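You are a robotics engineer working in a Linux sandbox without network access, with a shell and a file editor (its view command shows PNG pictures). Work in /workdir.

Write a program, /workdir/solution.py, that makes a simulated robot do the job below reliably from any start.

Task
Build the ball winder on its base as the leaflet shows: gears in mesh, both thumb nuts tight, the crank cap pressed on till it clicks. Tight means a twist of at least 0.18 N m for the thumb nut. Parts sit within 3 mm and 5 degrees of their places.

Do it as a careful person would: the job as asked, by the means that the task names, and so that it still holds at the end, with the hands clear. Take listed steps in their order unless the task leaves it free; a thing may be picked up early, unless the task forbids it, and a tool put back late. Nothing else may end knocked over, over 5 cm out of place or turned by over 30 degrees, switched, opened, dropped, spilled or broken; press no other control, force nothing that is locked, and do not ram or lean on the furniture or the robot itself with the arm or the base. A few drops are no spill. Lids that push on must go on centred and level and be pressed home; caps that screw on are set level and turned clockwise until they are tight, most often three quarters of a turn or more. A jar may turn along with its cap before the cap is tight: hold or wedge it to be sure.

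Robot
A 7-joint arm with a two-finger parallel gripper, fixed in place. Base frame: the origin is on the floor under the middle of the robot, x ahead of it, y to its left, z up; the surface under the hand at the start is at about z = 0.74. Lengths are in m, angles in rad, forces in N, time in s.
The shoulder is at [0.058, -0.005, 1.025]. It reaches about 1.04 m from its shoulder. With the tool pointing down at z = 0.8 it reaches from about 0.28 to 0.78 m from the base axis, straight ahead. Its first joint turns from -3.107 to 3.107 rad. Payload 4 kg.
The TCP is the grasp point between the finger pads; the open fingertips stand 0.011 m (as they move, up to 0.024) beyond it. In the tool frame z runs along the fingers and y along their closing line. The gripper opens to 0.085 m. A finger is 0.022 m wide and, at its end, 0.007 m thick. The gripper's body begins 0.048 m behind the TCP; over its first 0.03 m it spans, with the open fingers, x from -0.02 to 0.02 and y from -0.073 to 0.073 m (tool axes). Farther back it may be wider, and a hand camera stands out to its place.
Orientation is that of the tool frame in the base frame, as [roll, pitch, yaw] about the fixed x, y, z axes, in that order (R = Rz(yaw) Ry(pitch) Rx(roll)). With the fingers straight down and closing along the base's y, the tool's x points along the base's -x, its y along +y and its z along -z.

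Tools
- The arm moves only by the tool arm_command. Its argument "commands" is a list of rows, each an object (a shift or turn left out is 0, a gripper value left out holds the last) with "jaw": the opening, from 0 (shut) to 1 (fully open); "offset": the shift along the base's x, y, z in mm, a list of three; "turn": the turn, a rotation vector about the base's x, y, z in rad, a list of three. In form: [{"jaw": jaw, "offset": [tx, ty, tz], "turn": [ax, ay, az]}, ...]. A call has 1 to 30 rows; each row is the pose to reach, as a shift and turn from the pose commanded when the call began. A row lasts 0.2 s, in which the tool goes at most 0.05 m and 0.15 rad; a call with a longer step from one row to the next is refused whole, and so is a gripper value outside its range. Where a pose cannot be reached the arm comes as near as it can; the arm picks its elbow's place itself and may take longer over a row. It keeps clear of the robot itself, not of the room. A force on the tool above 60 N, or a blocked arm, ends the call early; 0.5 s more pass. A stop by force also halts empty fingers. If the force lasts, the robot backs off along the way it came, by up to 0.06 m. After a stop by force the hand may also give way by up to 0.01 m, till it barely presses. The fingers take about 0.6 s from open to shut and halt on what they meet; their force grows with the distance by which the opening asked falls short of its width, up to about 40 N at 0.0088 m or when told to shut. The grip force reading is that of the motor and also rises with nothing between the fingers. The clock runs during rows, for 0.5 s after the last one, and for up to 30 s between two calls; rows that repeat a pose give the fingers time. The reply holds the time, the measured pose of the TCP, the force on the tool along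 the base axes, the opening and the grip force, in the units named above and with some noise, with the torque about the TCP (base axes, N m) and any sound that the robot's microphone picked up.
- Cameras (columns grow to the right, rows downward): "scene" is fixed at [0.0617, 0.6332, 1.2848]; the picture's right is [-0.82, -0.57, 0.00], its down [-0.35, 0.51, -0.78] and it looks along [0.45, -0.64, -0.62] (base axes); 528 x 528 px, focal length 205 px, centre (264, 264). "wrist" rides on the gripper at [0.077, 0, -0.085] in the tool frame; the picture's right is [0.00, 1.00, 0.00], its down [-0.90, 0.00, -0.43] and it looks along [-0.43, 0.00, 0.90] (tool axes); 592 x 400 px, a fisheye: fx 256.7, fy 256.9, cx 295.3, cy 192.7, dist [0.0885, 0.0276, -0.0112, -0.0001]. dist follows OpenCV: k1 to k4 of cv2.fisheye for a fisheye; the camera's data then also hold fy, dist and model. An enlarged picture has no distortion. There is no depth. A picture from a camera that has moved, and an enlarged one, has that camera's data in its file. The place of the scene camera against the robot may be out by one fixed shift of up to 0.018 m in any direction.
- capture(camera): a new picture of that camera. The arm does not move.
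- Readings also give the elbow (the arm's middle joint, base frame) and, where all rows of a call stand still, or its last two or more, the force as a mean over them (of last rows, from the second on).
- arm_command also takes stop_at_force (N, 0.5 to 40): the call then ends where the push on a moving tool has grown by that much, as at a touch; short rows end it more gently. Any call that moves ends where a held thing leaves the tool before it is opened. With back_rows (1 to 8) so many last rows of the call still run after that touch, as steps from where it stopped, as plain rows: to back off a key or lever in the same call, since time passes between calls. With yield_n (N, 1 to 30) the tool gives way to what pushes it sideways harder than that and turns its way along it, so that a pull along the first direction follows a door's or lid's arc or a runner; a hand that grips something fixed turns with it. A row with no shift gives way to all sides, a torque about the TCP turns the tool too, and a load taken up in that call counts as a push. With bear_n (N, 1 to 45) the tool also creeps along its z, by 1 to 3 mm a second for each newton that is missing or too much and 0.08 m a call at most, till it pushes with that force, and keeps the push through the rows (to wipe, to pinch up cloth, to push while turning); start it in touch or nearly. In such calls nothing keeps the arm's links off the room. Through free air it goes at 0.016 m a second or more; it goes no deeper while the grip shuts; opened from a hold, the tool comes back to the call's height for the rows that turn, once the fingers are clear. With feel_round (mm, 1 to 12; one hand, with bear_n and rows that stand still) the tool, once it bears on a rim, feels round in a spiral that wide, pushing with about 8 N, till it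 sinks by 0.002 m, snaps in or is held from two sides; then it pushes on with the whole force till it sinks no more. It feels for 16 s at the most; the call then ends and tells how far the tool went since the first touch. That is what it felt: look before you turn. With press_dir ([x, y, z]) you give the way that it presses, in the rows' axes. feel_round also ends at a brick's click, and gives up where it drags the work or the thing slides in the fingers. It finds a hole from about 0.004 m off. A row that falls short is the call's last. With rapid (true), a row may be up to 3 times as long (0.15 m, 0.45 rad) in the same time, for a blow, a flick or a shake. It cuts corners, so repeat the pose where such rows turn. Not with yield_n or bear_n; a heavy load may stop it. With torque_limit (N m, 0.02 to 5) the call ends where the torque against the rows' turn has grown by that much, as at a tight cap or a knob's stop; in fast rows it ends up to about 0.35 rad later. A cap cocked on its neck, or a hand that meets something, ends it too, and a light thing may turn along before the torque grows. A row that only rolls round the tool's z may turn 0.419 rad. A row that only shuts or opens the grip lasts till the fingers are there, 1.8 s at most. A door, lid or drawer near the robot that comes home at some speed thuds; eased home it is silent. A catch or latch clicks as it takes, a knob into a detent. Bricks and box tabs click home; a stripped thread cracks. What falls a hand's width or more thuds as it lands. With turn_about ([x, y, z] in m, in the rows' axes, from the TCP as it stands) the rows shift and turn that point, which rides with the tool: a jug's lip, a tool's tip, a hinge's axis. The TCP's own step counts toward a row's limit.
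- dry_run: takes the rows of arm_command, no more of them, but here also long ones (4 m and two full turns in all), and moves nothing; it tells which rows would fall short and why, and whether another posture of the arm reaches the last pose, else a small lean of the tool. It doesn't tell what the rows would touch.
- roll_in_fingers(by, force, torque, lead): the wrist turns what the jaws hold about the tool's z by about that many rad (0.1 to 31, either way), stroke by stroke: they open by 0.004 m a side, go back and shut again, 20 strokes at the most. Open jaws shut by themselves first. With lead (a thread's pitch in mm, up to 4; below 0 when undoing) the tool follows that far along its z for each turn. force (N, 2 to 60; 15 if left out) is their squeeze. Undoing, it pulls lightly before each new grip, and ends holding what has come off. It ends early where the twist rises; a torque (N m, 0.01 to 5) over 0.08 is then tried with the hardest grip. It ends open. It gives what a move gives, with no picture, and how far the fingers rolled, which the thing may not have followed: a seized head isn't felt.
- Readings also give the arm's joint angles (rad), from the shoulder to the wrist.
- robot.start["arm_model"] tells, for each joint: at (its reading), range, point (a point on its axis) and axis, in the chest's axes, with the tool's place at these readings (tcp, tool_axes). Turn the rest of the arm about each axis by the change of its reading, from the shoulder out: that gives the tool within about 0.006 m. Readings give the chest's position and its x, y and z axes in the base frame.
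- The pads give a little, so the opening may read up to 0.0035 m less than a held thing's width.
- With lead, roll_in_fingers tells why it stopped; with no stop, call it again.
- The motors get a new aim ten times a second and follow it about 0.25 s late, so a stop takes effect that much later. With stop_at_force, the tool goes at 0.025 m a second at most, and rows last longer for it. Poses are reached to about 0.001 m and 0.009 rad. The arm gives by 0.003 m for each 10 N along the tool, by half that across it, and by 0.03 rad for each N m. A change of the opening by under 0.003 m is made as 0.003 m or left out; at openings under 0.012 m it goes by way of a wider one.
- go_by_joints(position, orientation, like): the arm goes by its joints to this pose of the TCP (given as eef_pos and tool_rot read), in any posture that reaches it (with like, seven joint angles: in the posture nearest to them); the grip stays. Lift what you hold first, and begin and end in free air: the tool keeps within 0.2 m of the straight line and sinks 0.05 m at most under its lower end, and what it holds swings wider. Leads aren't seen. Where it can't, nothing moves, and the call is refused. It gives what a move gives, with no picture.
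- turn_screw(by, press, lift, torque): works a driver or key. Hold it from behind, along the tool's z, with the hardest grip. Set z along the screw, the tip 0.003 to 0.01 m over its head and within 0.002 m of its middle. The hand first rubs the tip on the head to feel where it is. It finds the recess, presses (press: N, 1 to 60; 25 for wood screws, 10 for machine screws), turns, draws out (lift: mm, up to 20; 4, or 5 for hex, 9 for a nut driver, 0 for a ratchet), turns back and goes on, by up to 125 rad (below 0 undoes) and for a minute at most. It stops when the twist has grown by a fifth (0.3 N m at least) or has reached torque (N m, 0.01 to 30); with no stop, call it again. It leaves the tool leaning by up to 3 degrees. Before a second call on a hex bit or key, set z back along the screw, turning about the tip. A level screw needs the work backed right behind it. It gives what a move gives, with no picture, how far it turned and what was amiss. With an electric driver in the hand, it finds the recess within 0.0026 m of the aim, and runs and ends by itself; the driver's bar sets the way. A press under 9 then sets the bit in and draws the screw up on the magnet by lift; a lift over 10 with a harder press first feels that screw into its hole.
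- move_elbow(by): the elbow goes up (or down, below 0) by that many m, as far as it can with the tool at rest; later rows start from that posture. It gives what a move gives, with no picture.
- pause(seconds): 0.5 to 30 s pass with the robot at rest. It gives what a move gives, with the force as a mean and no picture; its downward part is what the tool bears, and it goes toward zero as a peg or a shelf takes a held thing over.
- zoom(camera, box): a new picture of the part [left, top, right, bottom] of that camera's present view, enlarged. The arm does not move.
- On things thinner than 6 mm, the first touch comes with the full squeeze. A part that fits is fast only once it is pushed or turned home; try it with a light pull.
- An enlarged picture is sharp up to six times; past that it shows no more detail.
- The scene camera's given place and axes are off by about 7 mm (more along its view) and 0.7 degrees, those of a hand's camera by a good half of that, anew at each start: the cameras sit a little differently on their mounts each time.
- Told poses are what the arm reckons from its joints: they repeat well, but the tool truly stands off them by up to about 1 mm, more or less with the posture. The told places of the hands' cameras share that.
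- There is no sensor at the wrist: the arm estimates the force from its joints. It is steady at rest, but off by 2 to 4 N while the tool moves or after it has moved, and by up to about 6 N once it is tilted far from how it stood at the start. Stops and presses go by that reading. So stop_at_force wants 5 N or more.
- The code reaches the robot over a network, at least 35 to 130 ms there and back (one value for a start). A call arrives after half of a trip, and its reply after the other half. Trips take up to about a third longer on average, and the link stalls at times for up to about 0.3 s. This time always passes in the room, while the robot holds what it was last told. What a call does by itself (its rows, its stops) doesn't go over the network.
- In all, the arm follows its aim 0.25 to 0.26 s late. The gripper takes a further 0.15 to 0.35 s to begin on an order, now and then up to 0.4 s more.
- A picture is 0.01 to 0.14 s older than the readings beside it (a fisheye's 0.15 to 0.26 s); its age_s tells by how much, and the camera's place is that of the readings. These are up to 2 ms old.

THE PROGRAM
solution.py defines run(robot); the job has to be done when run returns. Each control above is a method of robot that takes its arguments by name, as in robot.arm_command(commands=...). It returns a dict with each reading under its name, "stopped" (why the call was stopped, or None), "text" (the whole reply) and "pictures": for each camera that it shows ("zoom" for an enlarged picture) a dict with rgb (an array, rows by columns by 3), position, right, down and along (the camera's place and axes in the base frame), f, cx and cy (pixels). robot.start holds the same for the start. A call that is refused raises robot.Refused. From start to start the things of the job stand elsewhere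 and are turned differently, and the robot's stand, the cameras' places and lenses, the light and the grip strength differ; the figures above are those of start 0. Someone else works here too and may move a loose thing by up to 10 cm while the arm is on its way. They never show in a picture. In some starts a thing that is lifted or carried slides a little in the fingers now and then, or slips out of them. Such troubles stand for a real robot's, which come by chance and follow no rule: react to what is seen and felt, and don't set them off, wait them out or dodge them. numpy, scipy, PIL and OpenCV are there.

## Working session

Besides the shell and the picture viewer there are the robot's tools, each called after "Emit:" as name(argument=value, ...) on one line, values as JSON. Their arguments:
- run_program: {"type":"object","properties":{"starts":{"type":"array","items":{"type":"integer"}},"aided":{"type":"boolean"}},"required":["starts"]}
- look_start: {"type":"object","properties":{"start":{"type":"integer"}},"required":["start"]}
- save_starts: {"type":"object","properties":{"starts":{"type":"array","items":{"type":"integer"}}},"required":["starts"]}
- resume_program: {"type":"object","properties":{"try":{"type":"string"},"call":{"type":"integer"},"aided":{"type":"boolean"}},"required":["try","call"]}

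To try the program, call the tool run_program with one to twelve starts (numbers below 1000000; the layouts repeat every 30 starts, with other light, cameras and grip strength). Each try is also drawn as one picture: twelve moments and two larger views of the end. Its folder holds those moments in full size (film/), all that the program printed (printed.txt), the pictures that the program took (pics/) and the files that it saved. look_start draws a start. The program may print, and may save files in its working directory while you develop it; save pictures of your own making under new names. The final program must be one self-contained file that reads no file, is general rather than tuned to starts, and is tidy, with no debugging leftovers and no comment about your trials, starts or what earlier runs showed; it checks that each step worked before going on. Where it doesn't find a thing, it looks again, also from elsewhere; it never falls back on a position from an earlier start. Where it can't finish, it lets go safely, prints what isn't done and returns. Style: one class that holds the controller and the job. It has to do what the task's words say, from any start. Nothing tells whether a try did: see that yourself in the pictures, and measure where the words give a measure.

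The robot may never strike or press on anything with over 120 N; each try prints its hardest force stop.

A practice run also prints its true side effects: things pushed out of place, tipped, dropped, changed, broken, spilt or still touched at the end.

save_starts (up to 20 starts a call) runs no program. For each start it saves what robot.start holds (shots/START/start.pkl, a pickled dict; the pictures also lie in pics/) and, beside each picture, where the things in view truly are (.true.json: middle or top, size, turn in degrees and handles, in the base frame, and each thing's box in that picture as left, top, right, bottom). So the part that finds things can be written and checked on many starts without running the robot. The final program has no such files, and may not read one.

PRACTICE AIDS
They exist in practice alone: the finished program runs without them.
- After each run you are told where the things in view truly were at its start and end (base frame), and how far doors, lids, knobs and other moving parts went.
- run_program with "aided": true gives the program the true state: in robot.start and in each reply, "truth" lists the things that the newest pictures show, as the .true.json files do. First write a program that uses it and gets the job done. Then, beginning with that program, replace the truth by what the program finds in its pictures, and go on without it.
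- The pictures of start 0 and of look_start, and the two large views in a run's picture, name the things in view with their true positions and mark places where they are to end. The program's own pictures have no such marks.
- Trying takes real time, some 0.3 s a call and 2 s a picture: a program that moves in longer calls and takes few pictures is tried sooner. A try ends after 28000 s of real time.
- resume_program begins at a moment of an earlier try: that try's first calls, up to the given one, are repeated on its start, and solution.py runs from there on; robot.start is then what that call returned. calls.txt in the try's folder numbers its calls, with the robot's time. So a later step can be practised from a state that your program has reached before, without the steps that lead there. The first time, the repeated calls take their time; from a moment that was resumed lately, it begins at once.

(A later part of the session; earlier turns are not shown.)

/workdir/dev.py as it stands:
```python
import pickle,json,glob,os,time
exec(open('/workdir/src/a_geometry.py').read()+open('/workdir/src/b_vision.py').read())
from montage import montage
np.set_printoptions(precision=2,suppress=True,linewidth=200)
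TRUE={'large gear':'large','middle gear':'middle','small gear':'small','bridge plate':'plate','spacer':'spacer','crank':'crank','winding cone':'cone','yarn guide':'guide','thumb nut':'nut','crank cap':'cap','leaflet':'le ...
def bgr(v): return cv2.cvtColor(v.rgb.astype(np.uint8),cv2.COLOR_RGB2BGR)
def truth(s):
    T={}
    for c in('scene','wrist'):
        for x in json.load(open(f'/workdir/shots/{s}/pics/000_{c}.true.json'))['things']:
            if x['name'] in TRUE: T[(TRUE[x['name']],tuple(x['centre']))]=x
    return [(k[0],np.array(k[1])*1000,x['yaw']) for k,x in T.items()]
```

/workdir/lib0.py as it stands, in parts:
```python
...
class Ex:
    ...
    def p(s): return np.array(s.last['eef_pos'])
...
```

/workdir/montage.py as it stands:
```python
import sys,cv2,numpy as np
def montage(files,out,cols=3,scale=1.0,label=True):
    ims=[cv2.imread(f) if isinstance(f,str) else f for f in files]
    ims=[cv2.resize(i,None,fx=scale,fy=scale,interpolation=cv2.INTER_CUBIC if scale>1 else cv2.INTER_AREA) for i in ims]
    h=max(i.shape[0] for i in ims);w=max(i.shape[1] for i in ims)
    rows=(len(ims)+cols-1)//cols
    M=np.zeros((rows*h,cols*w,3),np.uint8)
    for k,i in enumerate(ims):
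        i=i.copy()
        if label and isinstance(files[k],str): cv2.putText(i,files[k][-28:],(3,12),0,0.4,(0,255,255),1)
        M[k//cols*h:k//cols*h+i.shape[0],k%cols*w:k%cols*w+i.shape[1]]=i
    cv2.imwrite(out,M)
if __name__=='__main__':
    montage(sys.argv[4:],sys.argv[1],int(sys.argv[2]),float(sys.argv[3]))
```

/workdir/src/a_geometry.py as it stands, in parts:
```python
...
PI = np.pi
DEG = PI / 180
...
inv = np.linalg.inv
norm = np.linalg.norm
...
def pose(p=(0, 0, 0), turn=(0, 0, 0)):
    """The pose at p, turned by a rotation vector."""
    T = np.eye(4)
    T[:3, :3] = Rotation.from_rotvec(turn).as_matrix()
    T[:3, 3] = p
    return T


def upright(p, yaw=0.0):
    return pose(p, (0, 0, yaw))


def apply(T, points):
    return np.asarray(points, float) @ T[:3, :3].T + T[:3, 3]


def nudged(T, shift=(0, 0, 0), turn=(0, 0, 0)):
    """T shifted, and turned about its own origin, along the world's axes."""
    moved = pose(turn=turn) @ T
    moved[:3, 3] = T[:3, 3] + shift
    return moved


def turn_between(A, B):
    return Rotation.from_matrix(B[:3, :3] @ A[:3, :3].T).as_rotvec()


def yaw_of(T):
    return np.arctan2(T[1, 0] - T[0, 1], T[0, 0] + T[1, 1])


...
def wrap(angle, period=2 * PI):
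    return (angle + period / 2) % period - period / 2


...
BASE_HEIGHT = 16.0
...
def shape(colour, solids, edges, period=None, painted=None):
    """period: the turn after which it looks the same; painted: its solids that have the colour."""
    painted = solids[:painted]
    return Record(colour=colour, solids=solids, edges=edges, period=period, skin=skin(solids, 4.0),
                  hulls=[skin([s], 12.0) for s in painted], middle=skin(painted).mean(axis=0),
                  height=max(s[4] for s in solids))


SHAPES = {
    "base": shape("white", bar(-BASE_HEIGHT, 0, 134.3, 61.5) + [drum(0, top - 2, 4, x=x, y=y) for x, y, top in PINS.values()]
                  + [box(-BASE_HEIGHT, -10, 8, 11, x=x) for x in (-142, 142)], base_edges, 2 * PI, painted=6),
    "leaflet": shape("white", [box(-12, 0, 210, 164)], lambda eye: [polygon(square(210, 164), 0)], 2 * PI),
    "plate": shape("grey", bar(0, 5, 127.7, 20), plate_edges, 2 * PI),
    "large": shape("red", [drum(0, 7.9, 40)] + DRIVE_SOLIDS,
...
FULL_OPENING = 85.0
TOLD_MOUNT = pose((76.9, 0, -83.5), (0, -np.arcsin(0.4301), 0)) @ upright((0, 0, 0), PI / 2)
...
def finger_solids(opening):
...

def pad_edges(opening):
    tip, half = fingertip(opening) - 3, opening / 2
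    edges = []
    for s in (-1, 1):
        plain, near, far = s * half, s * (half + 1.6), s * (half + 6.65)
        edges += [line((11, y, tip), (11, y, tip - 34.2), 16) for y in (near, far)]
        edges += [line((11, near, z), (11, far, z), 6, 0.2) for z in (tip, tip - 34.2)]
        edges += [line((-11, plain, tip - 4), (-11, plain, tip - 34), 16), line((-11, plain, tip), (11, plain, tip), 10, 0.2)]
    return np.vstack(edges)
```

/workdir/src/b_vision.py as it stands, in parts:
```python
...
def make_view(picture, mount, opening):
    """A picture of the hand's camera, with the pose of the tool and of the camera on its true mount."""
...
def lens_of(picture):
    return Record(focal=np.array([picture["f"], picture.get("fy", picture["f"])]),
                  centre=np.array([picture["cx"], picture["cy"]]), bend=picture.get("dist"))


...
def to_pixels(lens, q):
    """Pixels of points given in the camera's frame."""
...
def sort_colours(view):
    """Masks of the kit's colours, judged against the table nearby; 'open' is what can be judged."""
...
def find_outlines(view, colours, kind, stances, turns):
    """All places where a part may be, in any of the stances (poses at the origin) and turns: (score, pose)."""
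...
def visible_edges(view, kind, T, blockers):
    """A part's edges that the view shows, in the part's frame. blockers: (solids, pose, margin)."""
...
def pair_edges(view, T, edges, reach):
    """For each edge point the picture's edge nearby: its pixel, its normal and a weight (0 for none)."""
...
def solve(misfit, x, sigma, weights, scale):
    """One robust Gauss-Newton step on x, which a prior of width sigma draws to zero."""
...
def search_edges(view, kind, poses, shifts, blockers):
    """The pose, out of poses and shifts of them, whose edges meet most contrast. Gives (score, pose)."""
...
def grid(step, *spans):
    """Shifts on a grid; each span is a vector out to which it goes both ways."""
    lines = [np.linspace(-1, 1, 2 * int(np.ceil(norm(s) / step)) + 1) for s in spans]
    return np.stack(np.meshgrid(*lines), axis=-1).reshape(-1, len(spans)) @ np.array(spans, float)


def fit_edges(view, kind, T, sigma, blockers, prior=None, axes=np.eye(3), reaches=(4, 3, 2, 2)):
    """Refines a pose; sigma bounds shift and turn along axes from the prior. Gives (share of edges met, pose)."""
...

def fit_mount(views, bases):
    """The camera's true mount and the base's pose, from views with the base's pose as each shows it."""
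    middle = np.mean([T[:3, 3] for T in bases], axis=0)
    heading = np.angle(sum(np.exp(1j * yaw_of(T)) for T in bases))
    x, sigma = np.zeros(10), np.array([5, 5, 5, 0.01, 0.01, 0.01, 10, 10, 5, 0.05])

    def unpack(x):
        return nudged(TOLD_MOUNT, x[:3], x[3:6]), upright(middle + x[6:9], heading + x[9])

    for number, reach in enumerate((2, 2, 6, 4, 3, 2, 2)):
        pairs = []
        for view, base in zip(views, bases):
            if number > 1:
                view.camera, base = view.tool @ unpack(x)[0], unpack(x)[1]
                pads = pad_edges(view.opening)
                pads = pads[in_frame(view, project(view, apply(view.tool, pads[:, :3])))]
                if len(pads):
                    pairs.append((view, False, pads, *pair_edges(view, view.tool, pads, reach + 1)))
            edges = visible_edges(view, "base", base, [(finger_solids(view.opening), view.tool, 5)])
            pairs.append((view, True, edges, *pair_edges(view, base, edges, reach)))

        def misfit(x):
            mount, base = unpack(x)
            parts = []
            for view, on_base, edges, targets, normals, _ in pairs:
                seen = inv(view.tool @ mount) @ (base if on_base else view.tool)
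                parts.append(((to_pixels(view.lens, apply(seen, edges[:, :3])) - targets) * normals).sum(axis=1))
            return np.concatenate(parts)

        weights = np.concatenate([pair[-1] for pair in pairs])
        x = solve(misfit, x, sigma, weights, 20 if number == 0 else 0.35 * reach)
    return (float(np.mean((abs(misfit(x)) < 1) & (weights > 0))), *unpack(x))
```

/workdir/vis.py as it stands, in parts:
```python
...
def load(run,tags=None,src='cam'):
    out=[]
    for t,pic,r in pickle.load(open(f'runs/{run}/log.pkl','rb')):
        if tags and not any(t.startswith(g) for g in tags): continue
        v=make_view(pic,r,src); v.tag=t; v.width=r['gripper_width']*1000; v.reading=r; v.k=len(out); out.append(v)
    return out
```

View /workdir/start0/pics/000_scene.png

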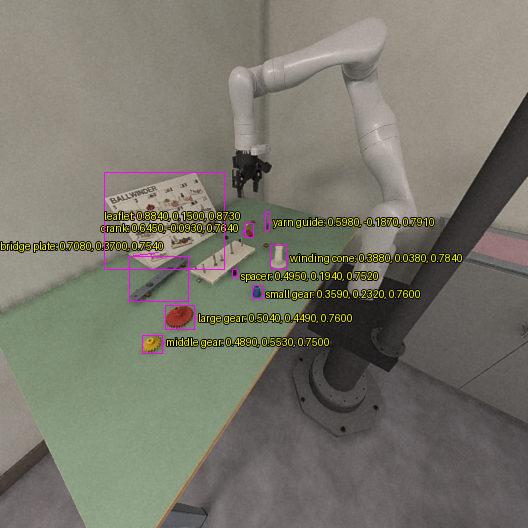

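View /workdir/start0/pics/000_wrist.png

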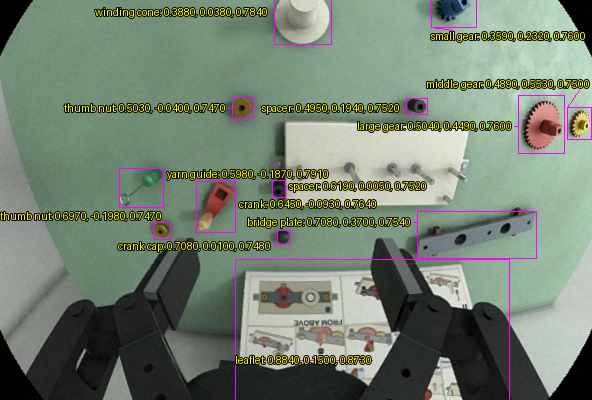

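```bash
cd /workdir && ls runs/*/ | head -80; cat shots/0/pics/000_wrist.true.json | head -60; cat solution.py | tail -30
```

```text
runs/002_start0/:
pics

runs/004_start0/:
calls.txt
film
film.png
pics
printed.txt
solution.py

runs/005_start0/:
calls.txt
film
film.png
pics
printed.txt
solution.py

runs/006_start0/:
calls.txt
film
film.png
log.pkl
pics
printed.txt
solution.py

runs/007_start0/:
calls.txt
film
film.png
log.pkl
pics
printed.txt
solution.py

runs/007_start30/:
calls.txt
film
film.png
log.pkl
pics
printed.txt
solution.py

runs/008_start0/:
calls.txt
film
film.png
pics
printed.txt
solution.py
{"time_s": 0.0, "things": [{"name": "large gear", "centre": [0.504, 0.449, 0.76], "size": [0.084, 0.084, 0.041], "yaw": -165.0, "tilt": 0, "foot_top_z": [0.74, 0.781], "box": [518, 95, 564, 153]}, {"name": "middle gear", "centre": [0.489, 0.553, 0.75], "size": [0.049, 0.049, 0.021], "yaw": 160.0, "tilt": 0, "foot_top_z": [0.74, 0.761], "box": [567, 107, 591, 139]}, {"name": "small gear", "centre": [0.359, 0.232, 0.76], "size": [0.034, 0.034, 0.041], "yaw": 38.0, "tilt": 0, "foot_top_z": [0.74, 0.781], "box": [431, -13, 476, 27]}, {"name": "bridge plate", "centre": [0.708, 0.37, 0.754], "size": [0.256, 0.04, 0.005], "yaw": -79.0, "tilt": 0, "foot_top_z": [0.752, 0.757], "box": [417, 211, 536, 258]}, {"name": "spacer", "centre": [0.619, 0.005, 0.752], "size": [0.018, 0.018, 0.024], "yaw": 91.0, "tilt": 0, "foot_top_z": [0.74, 0.764], "box": [272, 180, 285, 197]}, {"name": "spacer", "centre": [0.495, 0.194, 0.752], "size": [0.018, 0.018, 0.024], "yaw": 163.0, "tilt": 0, "foot_top_z": [0.74, 0.764], "box": [406, 98, 427, 114]}, {"name": "crank", "centre": [0.645, -0.093, 0.764], "size": [0.067, 0.027, 0.048], "yaw": -35.0, "tilt": 0, "foot_top_z": [0.74, 0.788], "box": [196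, 181, 235, 232]}, {"name": "winding cone", "centre": [0.388, 0.038, 0.784], "size": [0.068, 0.068, 0.088], "yaw": 52.0, "tilt": 0, "foot_top_z": [0.74, 0.828], "box": [274, -17, 331, 44]}, {"name": "yarn guide", "centre": [0.598, -0.187, 0.791], "size": [0.02, 0.02, 0.101], "yaw": -72.0, "tilt": 0, "foot_top_z": [0.74, 0.841], "box": [119, 168, 163, 207]}, {"name": "thumb nut", "centre": [0.697, -0.198, 0.747], "size": [0.026, 0.026, 0.015], "yaw": 111.0, "tilt": 0, "foot_top_z": [0.74, 0.755], "box": [153, 222, 170, 239]}, {"name": "thumb nut", "centre": [0.503, -0.04, 0.747], "size": [0.026, 0.026, 0.015], "yaw": 179.0, "tilt": 0, "foot_top_z": [0.74, 0.755], "box": [232, 97, 253, 118]}, {"name": "crank cap", "centre": [0.708, 0.01, 0.748], "size": [0.02, 0.02, 0.016], "yaw": 44.0, "tilt": 0, "foot_top_z": [0.74, 0.756], "box": [277, 230, 290, 244]}, {"name": "leaflet", "centre": [0.884, 0.15, 0.873], "size": [0.42, 0.193, 0.265], "yaw": -90.0, "tilt": 0, "foot_top_z": [0.74, 1.005], "box": [235, 259, 509, 457]}]}        z=s.r.capture(camera=camera); s.log.append((tag,z['pictures'][camera],{k:v for k,v in s.last.items() if k!='pictures'})); return z
    def scenezoom(s,P,half,tag=''):
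        c=s.r.start['pictures']['scene']; d=np.array(P)-c['position']
        u=c['cx']+c['f']*(d@c['right'])/(d@c['along']); v=c['cy']+c['f']*(d@c['down'])/(d@c['along'])
        return s.zoombox([u-half,v-half,u+half,v+half],tag,'scene')
    def save(s): pickle.dump(s.log,open('log.pkl','wb'))
_s,_c=0.4301,np.sqrt(1-0.4301**2)
CAM_R=np.array([[0,-_c,-_s],[1,0,0],[0,-_s,_c]]); CAM_P=np.array([0.0769,0,-0.0835])
def run(robot):
    e=Ex(robot)
    np.set_printoptions(precision=2,suppress=True)
    R0=ori(-np.pi/2); p0=np.array([0.42,-0.15,0.85])
    e.move([0.42,-0.15,0.95],R0,jaw=0.25); e.move(p0,R0)
    cmd=np.zeros(3)
    def look(tag):
        pic=robot.capture(camera='wrist')['pictures']['wrist']
        R=np.column_stack([pic['right'],pic['down'],pic['along']]); u,_,vt=np.linalg.svd(R); R=u@vt
        tR=R@CAM_R.T; tp=pic['position']-tR@CAM_P
        print(tag,'cmd',cmd,'cam-cmd',(tp-p0)*1000-cmd,(Rot.from_matrix(tR)*R0.inv()).as_rotvec()*1000,'eef-cmd',(e.p-p0)*1000-cmd,(e.R*R0.inv()).as_rotvec()*1000,e.last.get('mean force'))
    look('0')
    def step(d,n=1,hold=2):
        nonlocal cmd
        e.last=robot.arm_command(commands=[{'offset':list(np.array(d,float)*(k+1)/n)} for k in range(n)]+[{'offset':list(map(float,d))}]*hold); cmd=cmd+d; look('s')
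    step([0,0,0])
    for d in [[0.3,0,0]]*3+[[-0.3,0,0]]*3+[[0,0.3,0]]*3+[[0,-0.3,0]]*3: step(d)
    for k in range(4): step([0,0,-10],2)
    step([0,0,10],2); step([0,0,-10],2);step([0,0,-30],3)
    r=robot.arm_command(commands=[{'offset':[0,0,-1.0*k]} for k in range(1,26)],stop_at_force=5); e.last=r; print(r['text']); look('touch')
    for k in range(4): step([0,0,-1])
    for k in range(7): step([0,0,1])
```

```bash
cd /workdir && cat > t_mount.py <<'EOF'
exec(open('dev.py').read())
for run,b0 in (('007_start0',(584.6,150.1,756)),('007_start30',(585,150.7,756))):
    log=pickle.load(open(f'runs/{run}/log.pkl','rb'))
    print([ (t,p['rgb'].shape[:2],round(p['f'])) for t,p,r in log])
    views=[make_view(p,TOLD_MOUNT,1000*r['gripper_width']) for t,p,r in log if t.startswith('base')]
    t0=time.time()
    B0=upright(np.array(b0)+[3,-4,0],-1.55)
    bases=[]
    for v in views:
        bl=[(finger_solids(v.opening),v.tool,5)]
        s,T=search_edges(v,'base',[nudged(B0,turn=(0,0,a)) for a in np.arange(-3,3.1,0.75)*DEG],grid(1.0,(18,0,0),(0,18,0)),bl)
        q,T2=fit_edges(v,'base',T,[3,3,3,0.005,0.005,0.02],bl)
        print(round(s,2),T[:3,3],round(q,2),T2[:3,3],yaw_of(T2),v.tool[:3,3],v.opening)
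        bases.append(T2)
    t1=time.time()
    q,M,B=fit_mount(views,bases)
    print(q,M[:3,3]-TOLD_MOUNT[:3,3],1000*turn_between(TOLD_MOUNT,M),B[:3,3],yaw_of(B),t1-t0,time.time()-t1)
EOF
python t_mount.py
```

```text
[('base', (592, 592), 409), ('pin', (592, 592), 1416), ('stud', (592, 592), 1017), ('base', (592, 592), 409), ('pin', (592, 592), 1472), ('stud', (592, 592), 1002), ('base', (592, 592), 409), ('pin', (592, 592), 1422), ('stud', (592, 592), 1010), ('base', (592, 592), 409), ('pin', (592, 592), 1376), ('stud', (592, 592), 1154), ('base', (592, 592), 422), ('base', (592, 592), 668), ('base', (592, 592), 432), ('hand', (528, 528), 773), ('fingers', (592, 592), 274), ('hand', (528, 528), 773), ('fingers', (592, 592), 843)]
0.43 [585.6 144.1 756. ] 0.91 [585.94 144.19 754.58] -1.571791658973917 [590.04 150.35 899.84] 85.1
0.38 [578.6 148.1 756. ] 0.93 [578.76 148.61 754.38] -1.572535277753978 [589.32 150.25 899.46] 85.1
0.36 [583.6 156.1 756. ] 0.9 [583.09 156.26 754.59] -1.5716270818300213 [589.45 149.74 899.36] 85.1
0.41 [590.6 151.1 756. ] 0.89 [590.43 151.93 754.53] -1.57185511979754 [590.06 149.78 900.33] 85.1
0.34 [578.6 150.1 756. ] 0.9 [579.02 148.95 754.33] -1.5722637310760537 [589.65 150.77 839.71] 85.1
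0.34 [578.6 151.1 756. ] 0.9 [578.18 147.76 754.23] -1.5727916450347905 [589.19 149.46 999.43] 85.1
0.42 [585.6 144.1 756. ] 0.81 [586.09 143.96 755.87] -1.572081424090581 [479.8  149.9  859.65] 85.1
0.8815095930845457 [-0.19  4.46 -3.94] [-5.52  7.36 -2.24] [584.6  150.09 757.8 ] -1.5700173059899627 3.8047266006469727 1.2097795009613037
[('base', (592, 592), 409), ('pin', (592, 592), 1416), ('stud', (592, 592), 1020), ('base', (592, 592), 409), ('pin', (592, 592), 1472), ('stud', (592, 592), 1002), ('base', (592, 592), 409), ('pin', (592, 592), 1422), ('stud', (592, 592), 1013), ('base', (592, 592), 409), ('pin', (592, 592), 1374), ('stud', (592, 592), 1151), ('base', (592, 592), 422), ('base', (592, 592), 666), ('base', (592, 592), 431), ('hand', (528, 528), 941), ('fingers', (592, 592), 274), ('hand', (528, 528), 941), ('fingers', (592, 592), 843)]
0.31 [580.  149.7 756. ] 0.9 [580.76 148.7  752.73] -1.5664683002415656 [590.25 150.37 900.46] 85.3
0.29 [584.  153.7 756. ] 0.91 [583.17 154.81 752.05] -1.5667625217223087 [590.09 151.14 899.94] 85.3
0.33 [591.  151.7 756. ] 0.9 [589.2  152.55 752.77] -1.5656425210101759 [589.79 150.03 900.23] 85.3
0.4 [587.  144.7 756. ] 0.91 [587.08 146.38 752.76] -1.5662255441024573 [590.18 150.55 900.53] 85.3
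0.26 [584.  158.7 756. ] 0.88 [583.42 154.62 752.42] -1.566195740664898 [590.02 150.53 839.8 ] 85.3
0.27 [583.  155.7 756. ] 0.93 [583.01 155.13 752.37] -1.5665547958175308 [589.75 150.41 999.57] 85.3
0.27 [573.  147.7 756. ] 0.5 [575.84 147.92 754.38] -1.5891915080110506 [479.96 151.   859.72] 85.3
0.8403361344537815 [-3.63  1.44  0.85] [-2.31 -2.69  2.11] [585.05 150.58 751.9 ] -1.568458665596364 3.937246084213257 0.8223583698272705
```

```bash
cd /workdir && cat runs/008_start0/printed.txt | cut -c1-170 | tail -24; cat > t_lay.py <<'EOF'
exec(open('dev.py').read())
print(pickle.load(open('shots/0/start.pkl','rb'))['arm_model'])
for s in range(30):
    t=truth(s); o=[]
    for k,c,y in t:
        r=np.hypot(c[0]-60,c[1]); az=np.degrees(np.arctan2(c[1],c[0]-60))
        if k=='plate': o.insert(0,f'PLATE r{r:.0f} az{az:.0f} rel{wrap(y-az+90,360):.0f}')
        elif k!='leaflet' and r>715: o.append(f'{k} r{r:.0f} az{az:.0f}')
    azs=[np.degrees(np.arctan2(c[1],c[0]-60)) for k,c,y in t]
    print(s,len(t),'az',round(min(azs)),round(max(azs)),'rmin',round(min(np.hypot(c[0]-60,c[1]) for k,c,y in t)),o)
EOF
python t_lay.py
```

```text
eef_pos: [0.4195, -0.1499, 0.764]
tool_rot: [3.142, 0.004, 1.565]
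wrist_force: [1.9, 1.0, 1.0]
moment: [-0.24, 0.19, 0.18]
gripper_width: 0.0213
grip_force: 0.0
joint angles: [-0.625, 0.689, -0.323, 2.04, 0.459, 0.482, 1.524]
elbow: [0.2722, -0.1601, 1.351]
joints allow a turn about the tool's z of: [6.109, -2.269]
chest position: [-0.0002, -0.0, 1.0249]
chest axes: [[1.0, 0.0, 0.0], [0.0, 1.0, 0.0], [0.0, 0.0, 1.0]]
stopped in row 20: the force on the tool changed by as much as was asked; the commanded pose now lies on the row's line, as far along as the tool got
touch cmd [ -0.  -0. -70.] cam-cmd [ -0.78  -0.14 -16.38] [-2.9  -0.07 -4.98] eef-cmd [ -0.5   0.1 -16. ] [-4.    0.42 -5.8 ] None
s cmd [ -0.  -0. -71.] cam-cmd [ -0.83  -0.14 -15.38] [-2.88 -0.5  -4.78] eef-cmd [ -0.5   0.1 -15. ] [-4.    0.42 -5.8 ] [1.61, 1.34, 2.77]
s cmd [ -0.  -0. -72.] cam-cmd [ -0.82  -0.1  -14.41] [-2.41 -0.55 -4.73] eef-cmd [ -0.4   0.  -14. ] [-4.    0.42 -5.8 ] [1.13, 1.46, 5.27]
s cmd [ -0.  -0. -73.] cam-cmd [ -0.81  -0.17 -13.44] [-2.09 -0.57 -4.66] eef-cmd [ -0.4   0.  -13.1] [-4.    0.42 -5.8 ] [0.67, 1.58, 7.65]
s cmd [ -0.  -0. -74.] cam-cmd [ -0.72  -0.17 -12.45] [-2.   -0.47 -4.68] eef-cmd [ -0.4   0.  -12.1] [-4.    0.42 -5.8 ] [0.27, 1.73, 10.02]
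s cmd [ -0.  -0. -73.] cam-cmd [ -0.81  -0.17 -13.44] [-2.09 -0.57 -4.61] eef-cmd [ -0.4   0.  -13.1] [-4.    0.42 -5.8 ] [0.63, 1.53, 7.81]
s cmd [ -0.  -0. -72.] cam-cmd [ -0.81  -0.19 -14.42] [-2.32 -0.57 -4.61] eef-cmd [ -0.4   0.  -14. ] [-4.    0.42 -5.8 ] [1.15, 1.39, 5.48]
s cmd [ -0.  -0. -71.] cam-cmd [ -0.72  -0.13 -15.39] [-2.77 -0.47 -4.68] eef-cmd [ -0.4   0.  -15. ] [-4.    0.42 -5.8 ] [1.61, 1.25, 3.23]
s cmd [ -0.  -0. -70.] cam-cmd [ -0.84  -0.08 -16.34] [-3.32 -0.28 -4.77] eef-cmd [ -0.5   0.1 -16. ] [-4.    0.42 -5.8 ] [2.0, 1.23, 0.62]
s cmd [ -0.  -0. -69.] cam-cmd [ -0.95  -0.02 -16.3 ] [-3.86 -0.51 -5.08] eef-cmd [ -0.3   0.2 -16. ] [-5.    0.42 -5.8 ] [2.52, 1.21, 0.33]
s cmd [ -0.  -0. -68.] cam-cmd [ -0.75  -0.12 -16.4 ] [-3.9  -0.44 -4.99] eef-cmd [ -0.3   0.  -16. ] [-5.    0.42 -5.8 ] [2.46, 1.47, -0.51]
s cmd [ -0.  -0. -67.] cam-cmd [ -0.86  -0.05 -16.37] [-4.22 -0.26 -4.89] eef-cmd [ -0.4   0.1 -16.1] [-5.    0.42 -5.8 ] [1.66, 1.12, -0.53]
{'at': [-0.47613, 0.60703, -0.91752, 1.3837, 0.47944, 1.38213, 2.6995], 'range': [[-3.05433, 3.05433], [-2.19911, 2.19911], [-3.05433, 3.05433], [0.03491, 2.53073], [-3.05433, 3.05433], [-2.04204, 2.04204], [-3.05433, 3.05433]], 'point': [[0.06, 0.0, -0.1284], [0.0575, -0.0048, 0.0], [0.1613, -0.0655, 0.1728], [0.266, -0.1151, 0.3485], [0.4491, -0.0222, 0.3122], [0.5431, 0.0224, 0.2923], [0.543, 0.0226, 0.1248]], 'axis': [[0.0, 0.0, 1.0], [0.4584, 0.8888, 0.0], [-0.507, 0.2615, -0.8213], [-0.3011, 0.8391, 0.453], [-0.8878, -0.42, 0.188], [-0.4276, 0.904, 0.0], [0.0003, 0.0002, 1.0]], 'slides': [False, False, False, False, False, False, False], 'tcp': [0.5429, 0.0225, -0.0172], 'tool_axes': [[-1.0, 0.0002, 0.0003], [0.0002, 1.0, -0.0002], [-0.0003, -0.0002, -1.0]]}
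0 13 az -19 52 rmin 330 ['PLATE r746 az30 rel-19']
1 11 az -20 42 rmin 348 ['PLATE r764 az28 rel-24', 'nut r723 az12']
2 12 az -80 -6 rmin 489 ['PLATE r729 az-20 rel3', 'spacer r715 az-61', 'crank r730 az-42', 'nut r807 az-80']
3 13 az -26 43 rmin 305 ['PLATE r778 az26 rel-26', 'spacer r870 az-9', 'guide r736 az-16']
4 13 az -45 32 rmin 347 ['PLATE r693 az20 rel-20', 'nut r820 az-23']
5 12 az -55 32 rmin 338 ['PLATE r686 az13 rel-16', 'guide r736 az-41', 'nut r751 az-30']
6 12 az -31 43 rmin 447 ['PLATE r717 az30 rel-25', 'spacer r837 az-21', 'cone r822 az-27']
7 11 az -34 54 rmin 420 ['PLATE r692 az24 rel-26', 'middle r859 az37', 'cone r777 az-23']
8 12 az -33 49 rmin 446 ['PLATE r764 az34 rel-30', 'middle r749 az49', 'small r849 az48']
9 12 az -34 52 rmin 402 ['PLATE r723 az40 rel-66', 'small r853 az33', 'crank r752 az-10']
10 12 az -45 30 rmin 459 ['PLATE r698 az11 rel-14', 'spacer r867 az-27', 'cone r783 az-42', 'nut r765 az-25']
11 10 az -22 44 rmin 301 ['PLATE r731 az24 rel-28', 'cap r748 az-15']
12 12 az -48 21 rmin 303 ['PLATE r657 az17 rel-15', 'spacer r893 az-30', 'spacer r716 az-35', 'guide r781 az-37', 'nut r795 az-43']
13 12 az -30 48 rmin 407 ['PLATE r811 az34 rel-45', 'small r840 az48']
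14 12 az -32 36 rmin 336 ['PLATE r727 az20 rel-5', 'spacer r823 az-19', 'crank r753 az-29']
15 12 az -32 38 rmin 404 ['PLATE r698 az24 rel-23', 'spacer r739 az-31', 'nut r789 az-20']
16 12 az -26 48 rmin 340 ['PLATE r758 az31 rel-31']
17 12 az -27 48 rmin 288 ['PLATE r794 az37 rel-41']
18 12 az -28 44 rmin 351 ['PLATE r665 az27 rel-4', 'small r747 az44']
19 12 az -44 31 rmin 456 ['PLATE r664 az17 rel11', 'spacer r728 az-5', 'guide r743 az-23', 'cap r953 az-30']
20 12 az -39 36 rmin 330 ['PLATE r740 az30 rel-42']
21 12 az -26 56 rmin 289 ['PLATE r745 az30 rel-27']
22 11 az -37 31 rmin 405 ['PLATE r718 az21 rel-18', 'spacer r799 az-32']
23 12 az -37 39 rmin 439 ['PLATE r652 az23 rel-27', 'guide r752 az-23', 'cap r746 az-37']
24 12 az -24 57 rmin 487 ['PLATE r736 az30 rel-28', 'middle r846 az44']
25 11 az -29 47 rmin 330 ['PLATE r694 az22 rel-33', 'small r791 az46']
26 12 az -35 45 rmin 365 ['PLATE r794 az29 rel-21', 'small r733 az45', 'guide r724 az-13']
27 12 az -21 52 rmin 345 ['PLATE r800 az38 rel-29', 'middle r838 az52', 'cone r739 az-7']
28 12 az -43 32 rmin 360 ['PLATE r632 az7 rel-2', 'cone r756 az-26']
29 12 az -51 22 rmin 407 ['PLATE r717 az14 rel-7', 'guide r772 az-32', 'cap r782 az-23']
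```

```bash
cd /workdir && python - <<'EOF'
import re
a=open('src/a_geometry.py').read()
i=a.index('def pad_edges')
a=a[:i].rstrip()+'''


# ---------------------------------------------------------------- the arm

TABLE = 740.0
SHOULDER = np.array([60.0, 0.0, 1025.0])
WRIST_TO_TCP = 309.5
REACH = 727.0
ROLL_LIMIT = 150 * DEG
DOWN = pose(turn=(PI, 0, 0))


def tool_pose(p, heading, tilt=0.0, cant=0.0):
    """Fingers down, the camera toward heading; tilt swings the fingers toward the camera's side, cant across."""
    return upright(p, heading) @ pose(turn=(0, -tilt, 0)) @ pose(turn=(cant, 0, 0)) @ DOWN


def to_polar(T):
    """A tool pose as the arm sees it: radius, bearing, height, roll from the bearing, tilt and cant."""
    x, y = T[:2, 3] - SHOULDER[:2]
    heading, pitch, cant = Rotation.from_matrix((T @ DOWN)[:3, :3]).as_euler("ZYX")
    return np.array([np.hypot(x, y), np.arctan2(y, x), T[2, 3], wrap(heading - np.arctan2(y, x)), -pitch, cant])


def from_polar(radius, bearing, height, roll, tilt=0.0, cant=0.0):
    p = (SHOULDER[0] + radius * np.cos(bearing), SHOULDER[1] + radius * np.sin(bearing), height)
    return tool_pose(p, bearing + roll, tilt, cant)


def within_reach(T):
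    """T, drawn in level toward the shoulder as far as the arm needs."""
    wrist = apply(T, (0, 0, -WRIST_TO_TCP)) - SHOULDER
    share = np.sqrt(max(REACH ** 2 - wrist[2] ** 2, 0)) / norm(wrist[:2])
    return nudged(T, wrist * (1, 1, 0) * min(share - 1, 0))


def between(A, B, step):
    """Poses from A to B, at most step and a row's turn apart."""
    shift, turn = B[:3, 3] - A[:3, 3], turn_between(A, B)
    count = int(max(norm(shift) / step, norm(turn) / 0.145)) + 1
    return [nudged(A, shift * k / count, turn * k / count) for k in range(1, count + 1)]


def swing(a, b):
    """Poses along an even change of the polar figures."""
    d = b - a
    length = norm([d[0], d[1] * max(a[0], b[0]), d[2]])
    count = int(max(length / 36, (abs(d[1] + d[3]) + abs(d[4]) + abs(d[5])) / 0.14)) + 1
    return [within_reach(from_polar(*(a + d * k / count))) for k in range(1, count + 1)]
'''
open('src/a_geometry.py','w').write(a)
b=open('src/b_vision.py').read()
i=b.index('def fit_mount')
b=b[:i]+'''def fit_mount(views, bases):
    """The camera's true mount and the base's pose, from views with the base's pose as each shows it."""
    middle = np.array([*np.mean([T[:2, 3] for T in bases], axis=0), TABLE + BASE_HEIGHT])
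    heading = np.angle(sum(np.exp(1j * yaw_of(T)) for T in bases))
    x, sigma = np.zeros(10), np.array([5, 5, 5, 0.01, 0.01, 0.01, 10, 10, 0.5, 0.05])

    def unpack(x):
        return nudged(TOLD_MOUNT, x[:3], x[3:6]), upright(middle + x[6:9], heading + x[9])

    for number, reach in enumerate((2, 2, 6, 4, 3, 2, 2)):
        pairs = []
        for view, base in zip(views, bases):
            if number > 1:
                view.camera, base = view.tool @ unpack(x)[0], unpack(x)[1]
            edges = visible_edges(view, "base", base, [(finger_solids(view.opening), view.tool, 5)])
            pairs.append((view, edges, *pair_edges(view, base, edges, reach)))

        def misfit(x):
            mount, base = unpack(x)
            return np.concatenate([
                ((to_pixels(view.lens, apply(inv(view.tool @ mount) @ base, edges[:, :3])) - targets) * normals).sum(axis=1)
                for view, edges, targets, normals, _ in pairs])

        weights = np.concatenate([pair[-1] for pair in pairs])
        x = solve(misfit, x, sigma, weights, 20 if number == 0 else 0.35 * reach)
    return (float(np.mean((abs(misfit(x)) < 1) & (weights > 0))), *unpack(x))
'''
open('src/b_vision.py','w').write(b)
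EOF
cat > src/c_job.py <<'EOF'


# ---------------------------------------------------------------- the job

class WinderBuilder:
    def __init__(self, robot):
        self.robot = robot
        self.reading = robot.start
        self.lens = lens_of(robot.start["pictures"]["wrist"])
        self.mount = TOLD_MOUNT
        self.aim = make_view(robot.start["pictures"]["wrist"], self.mount, FULL_OPENING).tool
        self.base = None

    # ------------------------------------------------------------ moving

    def measured(self):
        turn = Rotation.from_euler("xyz", self.reading["tool_rot"]).as_rotvec()
        return pose(1000 * np.asarray(self.reading["eef_pos"]), turn)

    def opening(self):
        return 1000 * self.reading["gripper_width"]

    def follow(self, path, opening=None, step=40.0, settle=2, **options):
        """Moves the tool through the poses of path. Tells whether it got to the end."""
        poses = [T for A, B in zip([self.aim] + path, path) for T in between(A, B, step)] + path[-1:] * settle
        while poses:
            count = 30 if max(norm(turn_between(self.aim, T)) for T in poses[:30]) < 2.9 else 20
            part, poses = poses[:count], poses[count:]
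            jaw = {} if opening is None else {"jaw": float(np.clip(opening / FULL_OPENING, 0, 1))}
            rows = [{"offset": (T[:3, 3] - self.aim[:3, 3]).tolist(), "turn": turn_between(self.aim, T).tolist(), **jaw}
                    for T in part]
            self.reading = self.robot.arm_command(commands=rows, **options)
            self.aim, got = part[-1], self.measured()
            if self.reading["stopped"] or norm(got[:3, 3] - self.aim[:3, 3]) > 12:
                self.aim = got
                return False
        return True

    def polar(self):
        """The tool's polar figures, with the roll counted the way the last joint is wound."""
        figures, joint = to_polar(self.aim), self.reading["joint angles"][-1]
        figures[3] = joint + wrap(figures[3] - joint)
        return figures

    def swing_to(self, T, opening=None):
        return self.follow(swing(self.polar(), to_polar(T)), opening)

    # ------------------------------------------------------------ looking

    def capture(self):
        return make_view(self.robot.capture(camera="wrist")["pictures"]["wrist"], self.mount, self.opening())

    def zoom(self, points, least=100):
        """An enlarged picture of the points."""
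        pixels = to_pixels(self.lens, apply(inv(self.aim @ self.mount), points))
        low, high = np.clip([pixels.min(axis=0), pixels.max(axis=0)], 0, (592, 400))
        half = int(np.clip((high - low).max() / 2 + 6, least / 2, 190))
        u, v = np.clip((low + high) / 2, half, (592 - half, 400 - half)).astype(int).tolist()
        picture = self.robot.zoom(camera="wrist", box=[u - half, v - half, u + half, v + half])["pictures"]["zoom"]
        return make_view(picture, self.mount, self.opening())

    def overview(self, bearing):
        """Pictures of the whole table from two arcs."""
        views = []
        for radius, offset in ((360, 0), (360, -36), (660, -33), (660, 0), (660, 33), (360, 36)):
            self.swing_to(from_polar(radius, bearing + offset * DEG, TABLE + 255, 0, 20 * DEG), FULL_OPENING)
            views.append(self.capture())
        return views

    def spot_base(self, view, guess, span, turns):
        """The base's pose near a guess as one view shows it, and the share of its edges that are met."""
        fingers = [(finger_solids(view.opening), view.tool, 5)]
        poses = [nudged(guess, turn=(0, 0, a)) for a in turns]
        _, T = search_edges(view, "base", poses, grid(1.0, (span, 0, 0), (0, span, 0)), fingers)
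        return fit_edges(view, "base", T, [3, 3, 3, 0.005, 0.005, 0.02], fingers)

    def calibrate(self, guess):
        """Measures the base from several sides, which also tells how the camera sits on the hand."""
        views, bases = [], []
        for x, height, roll in ((0, 220, 0), (90, 135, 45), (-90, 135, 135), (0, 220, 145), (90, 135, -135), (-90, 135, -45)):
            radius, bearing = to_polar(guess @ pose((x, 0, 0)))[:2]
            self.swing_to(from_polar(radius, bearing, TABLE + height, roll * DEG))
            views.append(self.zoom(apply(guess, SHAPES["base"].skin)))
            turns = np.arange(-2, 2.1, 1) * DEG if bases else np.add.outer((0, 180), np.arange(-5, 5.1, 1)).ravel() * DEG
            share, T = self.spot_base(views[-1], guess, 24, turns)
            print('cal', round(share, 2), T[:3, 3].round(1), round(yaw_of(T), 3))
            if share < 0.6 and not bases:
                return False
            guess = guess if bases else upright((*T[:2, 3], TABLE + BASE_HEIGHT), yaw_of(T))
            bases.append(T)
        share, self.mount, self.base = fit_mount(views, bases)
        print('mount', share, self.mount[:3, 3] - TOLD_MOUNT[:3, 3], 1000 * turn_between(TOLD_MOUNT, self.mount), self.base[:3, 3], yaw_of(self.base))
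        return share > 0.6

    def find_base(self):
        views = self.overview(self.polar()[1])
        stance = [pose((0, 0, TABLE + BASE_HEIGHT))]
        found = [o for view in (views[0], views[1], views[5]) for o in find_outlines(view, sort_colours(view), "base", stance, 36)]
        for score, guess in sorted(found, key=lambda o: -o[0])[:1]:
            print('guess', score, guess[:3, 3], yaw_of(guess))
            if self.calibrate(guess):
                return views


def run(robot):
    WinderBuilder(robot).find_base()
EOF
cat > src/z_dev.py <<'EOF'


import pickle as _pickle, time as _time, traceback as _tb
np.set_printoptions(precision=2, suppress=True, linewidth=200)
_run = run


class _Tap:
    def __init__(s, robot):
        s._r, s.start, s.Refused, s.log, s.n = robot, robot.start, robot.Refused, [], 0
        s.last = robot.start

    def __getattr__(s, name):
        def call(**kw):
            r = getattr(s._r, name)(**kw)
            s.n += 1
            if 'eef_pos' in r: s.last = r
            rec = {k: v for k, v in r.items() if k != 'pictures'}
            rec.update(name=name, kw=kw, n=s.n, opening=1000 * s.last['gripper_width'], pictures=r.get('pictures'))
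            s.log.append(rec)
            return r
        return call


def run(robot):
    tap = _Tap(robot)
    globals()['TAP'] = tap
    t0 = _time.process_time()
    try:
        _run(tap)
    except Exception:
        print(_tb.format_exc())
    print('cpu', round(_time.process_time() - t0), 'calls', tap.n, 'time', tap.last.get('time'))
    for rec in tap.log:
        for p in (rec['pictures'] or {}).values():
            p['rgb'] = cv2.imencode('.png', p['rgb'])[1]
    _pickle.dump((tap.log, globals().get('NOTES')), open('log.pkl', 'wb'))
EOF
cat > mk.sh <<'EOF'
#!/bin/sh
cd /workdir; cat src/a_geometry.py src/b_vision.py src/c_job.py > solution.py
[ "$1" = final ] || cat src/z_dev.py >> solution.py
python -c "import ast;ast.parse(open('/workdir/solution.py').read())" && wc -l solution.py
EOF
chmod +x mk.sh; ./mk.sh; python - <<'EOF'
import pickle
for s in (0,2,5,12,19,30,33): 
    d=pickle.load(open(f'/workdir/shots/{s}/start.pkl','rb')); print(s,d['eef_pos'],d['tool_rot'],d['joint angles'])
EOF
```

```text
759 solution.py
0 [0.5428, 0.0227, 1.0074] [-3.141, 0.0, 3.141] [-0.476, 0.607, -0.918, 1.384, 0.48, 1.382, 2.7]
2 [0.2757, -0.3672, 1.1121] [3.141, 0.0, 3.141] [-0.77, 0.272, 0.38, 1.34, -0.099, 1.548, -2.0]
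5 [0.3555, 0.2919, 1.1017] [3.14, 0.0, 3.141] [0.761, 0.244, -0.019, 1.396, 0.003, 1.501, 2.363]
12 [0.2553, -0.3822, 1.0539] [-3.141, 0.002, 3.14] [-1.075, 0.291, 0.038, 1.485, -0.012, 1.365, -2.03]
19 [0.4169, 0.1938, 1.0086] [3.141, 0.001, -3.14] [-0.007, 0.346, -0.684, 1.648, 0.23, 1.229, 2.417]
30 [0.2414, 0.3684, 1.0304] [3.14, 0.0, 3.14] [1.11, 0.264, 0.002, 1.602, -0.002, 1.276, 2.033]
33 [0.3301, 0.3207, 1.0352] [3.142, 0.002, 3.141] [0.871, 0.279, 0.005, 1.564, 0.0, 1.297, 2.274]
```

Emit:
run_program(starts=[0,2,12], aided=true)

```text
start 0: the program ran to its end; ended at 56 s after 26 calls; force stops 0; side effects: none; picture: runs/009_start0/film.png
truly, at the start (base frame, m): large gear middle [0.504, 0.449, 0.76], turned -165.0 degrees; middle gear middle [0.489, 0.553, 0.75], turned 160.0 degrees; small gear middle [0.359, 0.232, 0.76], turned 38.0 degrees; bridge plate middle [0.708, 0.37, 0.754], turned -79.0 degrees; spacer middle [0.619, 0.005, 0.752], turned 91.0 degrees; spacer middle [0.495, 0.194, 0.752], turned 163.0 degrees; crank middle [0.645, -0.093, 0.764], turned -35.0 degrees; winding cone middle [0.388, 0.038, 0.784], turned 52.0 degrees; yarn guide middle [0.598, -0.187, 0.791], turned -72.0 degrees; thumb nut middle [0.697, -0.198, 0.747], turned 111.0 degrees; thumb nut middle [0.503, -0.04, 0.747], turned 179.0 degrees; crank cap middle [0.708, 0.01, 0.748], turned 44.0 degrees; leaflet middle [0.884, 0.15, 0.873], turned -90.0 degrees
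truly, at the end (base frame, m): large gear middle [0.504, 0.449, 0.76], turned -165.0 degrees; middle gear middle [0.489, 0.553, 0.75], turned 160.0 degrees; small gear middle [0.359, 0.232, 0.76], turned 38.0 degrees; bridge plate middle [0.708, 0.37, 0.754], turned -79.0 degrees; spacer middle [0.619, 0.005, 0.752], turned 91.0 degrees; spacer middle [0.495, 0.194, 0.752], turned 163.0 degrees; crank middle [0.645, -0.093, 0.764], turned -35.0 degrees; winding cone middle [0.388, 0.038, 0.784], turned 52.0 degrees; yarn guide middle [0.598, -0.187, 0.791], turned -72.0 degrees; thumb nut middle [0.503, -0.04, 0.747], turned 179.0 degrees; crank cap middle [0.708, 0.01, 0.748], turned 44.0 degrees; plate rest middle [0.708, 0.37, 0.746], turned -79.0 degrees; leaflet middle [0.884, 0.15, 0.873], turned -90.0 degrees
guess 0.9147418177413461 [581.76 158.21 756.  ] 1.5707963267948963
cal 0.9 [581.3 155.5 754.6] -1.571
cal 0.94 [578.9 152.8 754.7] -1.573
cal 0.87 [583.3 144.1 755.3] -1.573
cal 0.88 [584.5 143.4 754.4] -1.573
cal 0.79 [589.5 147.4 755.2] -1.571
cal 0.85 [585.1 155.7 754. ] -1.572
mount 0.8302265557786063 [ 0.22  5.04 -1.62] [-4.08  4.66  0.4 ] [584.33 149.99 755.97] -1.5725155482207342
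cpu 14 calls 26 time 55.6

start 2: the program ran to its end; ended at 54 s after 25 calls; force stops 0; side effects: none; picture: runs/009_start2/film.png
truly, at the start (base frame, m): large gear middle [0.546, -0.054, 0.76], turned 55.0 degrees; middle gear middle [0.652, -0.155, 0.75], turned 171.0 degrees; small gear middle [0.496, -0.24, 0.76], turned -77.0 degrees; bridge plate middle [0.745, -0.25, 0.754], turned -107.0 degrees; spacer middle [0.406, -0.626, 0.752], turned 59.0 degrees; spacer middle [0.323, -0.473, 0.752], turned 96.0 degrees; crank middle [0.605, -0.486, 0.764], turned 19.0 degrees; winding cone middle [0.464, -0.578, 0.784], turned -166.0 degrees; yarn guide middle [0.211, -0.684, 0.791], turned -99.0 degrees; thumb nut middle [0.23, -0.583, 0.747], turned 108.0 degrees; thumb nut middle [0.197, -0.795, 0.747], turned -158.0 degrees; crank cap middle [0.349, -0.612, 0.748], turned -21.0 degrees
truly, at the end (base frame, m): large gear middle [0.546, -0.054, 0.76], turned 55.0 degrees; middle gear middle [0.652, -0.155, 0.75], turned 171.0 degrees; small gear middle [0.496, -0.24, 0.76], turned -77.0 degrees; bridge plate middle [0.745, -0.25, 0.754], turned -107.0 degrees; spacer middle [0.406, -0.626, 0.752], turned 59.0 degrees; spacer middle [0.323, -0.473, 0.752], turned 96.0 degrees; crank middle [0.605, -0.486, 0.764], turned 19.0 degrees; winding cone middle [0.464, -0.578, 0.784], turned -166.0 degrees; crank cap middle [0.349, -0.612, 0.748], turned -21.0 degrees; plate rest middle [0.745, -0.25, 0.746], turned -107.0 degrees; leaflet middle [0.712, -0.586, 0.873], turned -135.0 degrees
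guess 0.9233787712915269 [ 491.06 -412.03  756.  ] 0.7853981633974483
cal 0.92 [ 486.4 -414.1  760.7] -2.345
cal 0.71 [ 485.8 -412.8  760.7] -2.347
cal 0.83 [ 485.  -411.8  761.6] -2.347
cal 0.8 [ 484.  -411.1  760.4] -2.336
cal 0.53 [ 482.5 -411.8  758.9] -2.345
cal 0.88 [ 485.1 -415.7  760.3] -2.346
mount 0.770674486803519 [-1.63 -0.94  5.07] [-7.29 -1.5   9.04] [ 484.61 -413.04  756.08] -2.3545785034810507
cpu 14 calls 25 time 54.1

start 12: the program ran to its end; ended at 53 s after 25 calls; force stops 0; side effects: none; picture: runs/009_start12/film.png
truly, at the start (base frame, m): large gear middle [0.472, -0.071, 0.76], turned 65.0 degrees; middle gear middle [0.346, 0.099, 0.75], turned 20.0 degrees; small gear middle [0.579, 0.203, 0.76], turned 47.0 degrees; bridge plate middle [0.69, 0.188, 0.754], turned -88.0 degrees; spacer middle [0.836, -0.442, 0.752], turned -155.0 degrees; spacer middle [0.646, -0.411, 0.752], turned -3.0 degrees; crank middle [0.499, -0.411, 0.764], turned -159.0 degrees; winding cone middle [0.684, -0.015, 0.784], turned 88.0 degrees; yarn guide middle [0.686, -0.467, 0.791], turned -84.0 degrees; thumb nut middle [0.54, -0.528, 0.747], turned 172.0 degrees; thumb nut middle [0.643, -0.54, 0.747], turned -168.0 degrees; crank cap middle [0.746, -0.174, 0.748], turned 122.0 degrees
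truly, at the end (base frame, m): large gear middle [0.472, -0.071, 0.76], turned 65.0 degrees; middle gear middle [0.346, 0.099, 0.75], turned 20.0 degrees; small gear middle [0.579, 0.203, 0.76], turned 47.0 degrees; bridge plate middle [0.69, 0.188, 0.754], turned -88.0 degrees; crank middle [0.499, -0.411, 0.764], turned -159.0 degrees; winding cone middle [0.684, -0.015, 0.784], turned 88.0 degrees; crank cap middle [0.746, -0.174, 0.748], turned 122.0 degrees; plate rest middle [0.69, 0.188, 0.746], turned -88.0 degrees; leaflet middle [0.879, -0.109, 0.873], turned -90.0 degrees
guess 0.8750095333714878 [ 588.23 -106.36  756.  ] 1.5707963267948963
cal 0.86 [ 588.4 -105.1  754.3] -1.578
cal 0.85 [ 591.1 -102.3  754. ] -1.577
cal 0.76 [585.2 -95.6 753.8] -1.578
cal 0.82 [585.8 -94.8 754.6] -1.578
cal 0.81 [580.9 -98.7 754.6] -1.578
cal 0.87 [ 584.9 -105.7  754.7] -1.579
mount 0.8090961761297798 [-3.33 -3.53 -1.6 ] [ 3.2  -1.92 -5.73] [ 585.48 -100.41  755.99] -1.5720555896500317
cpu 13 calls 25 time 53.0
```

```bash
cd /workdir && python - <<'EOF'
c=open('src/c_job.py').read()
i=c.index('    def find_base')
c=c[:i]+'''    def find_base(self):
        stance = [pose((0, 0, TABLE + BASE_HEIGHT))]
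        for bearing in (0, -45, 45, -90, 90, -20, 20):
            self.swing_to(from_polar(360, bearing * DEG, TABLE + 255, 0, 20 * DEG), FULL_OPENING)
            view = self.capture()
            for score, guess in find_outlines(view, sort_colours(view), "base", stance, 36)[:1]:
                print('guess', bearing, score, guess[:3, 3], yaw_of(guess))
                if score > 0.7 and self.calibrate(guess):
                    return True


def run(robot):
    w = WinderBuilder(robot)
    w.find_base()
    w.swing_to(from_polar(480, w.polar()[1], TABLE + 255, 0, 20 * DEG))
    w.overview(to_polar(w.base)[1])
    globals()['NOTES'] = dict(mount=w.mount, base=w.base)
'''
c=c.replace("            print('cal', round(share, 2), T[:3, 3].round(1), round(yaw_of(T), 3))\n","            print(round(share, 2), end=' ')\n")
open('src/c_job.py','w').write(c)
EOF
./mk.sh
```

```text
764 solution.py
```

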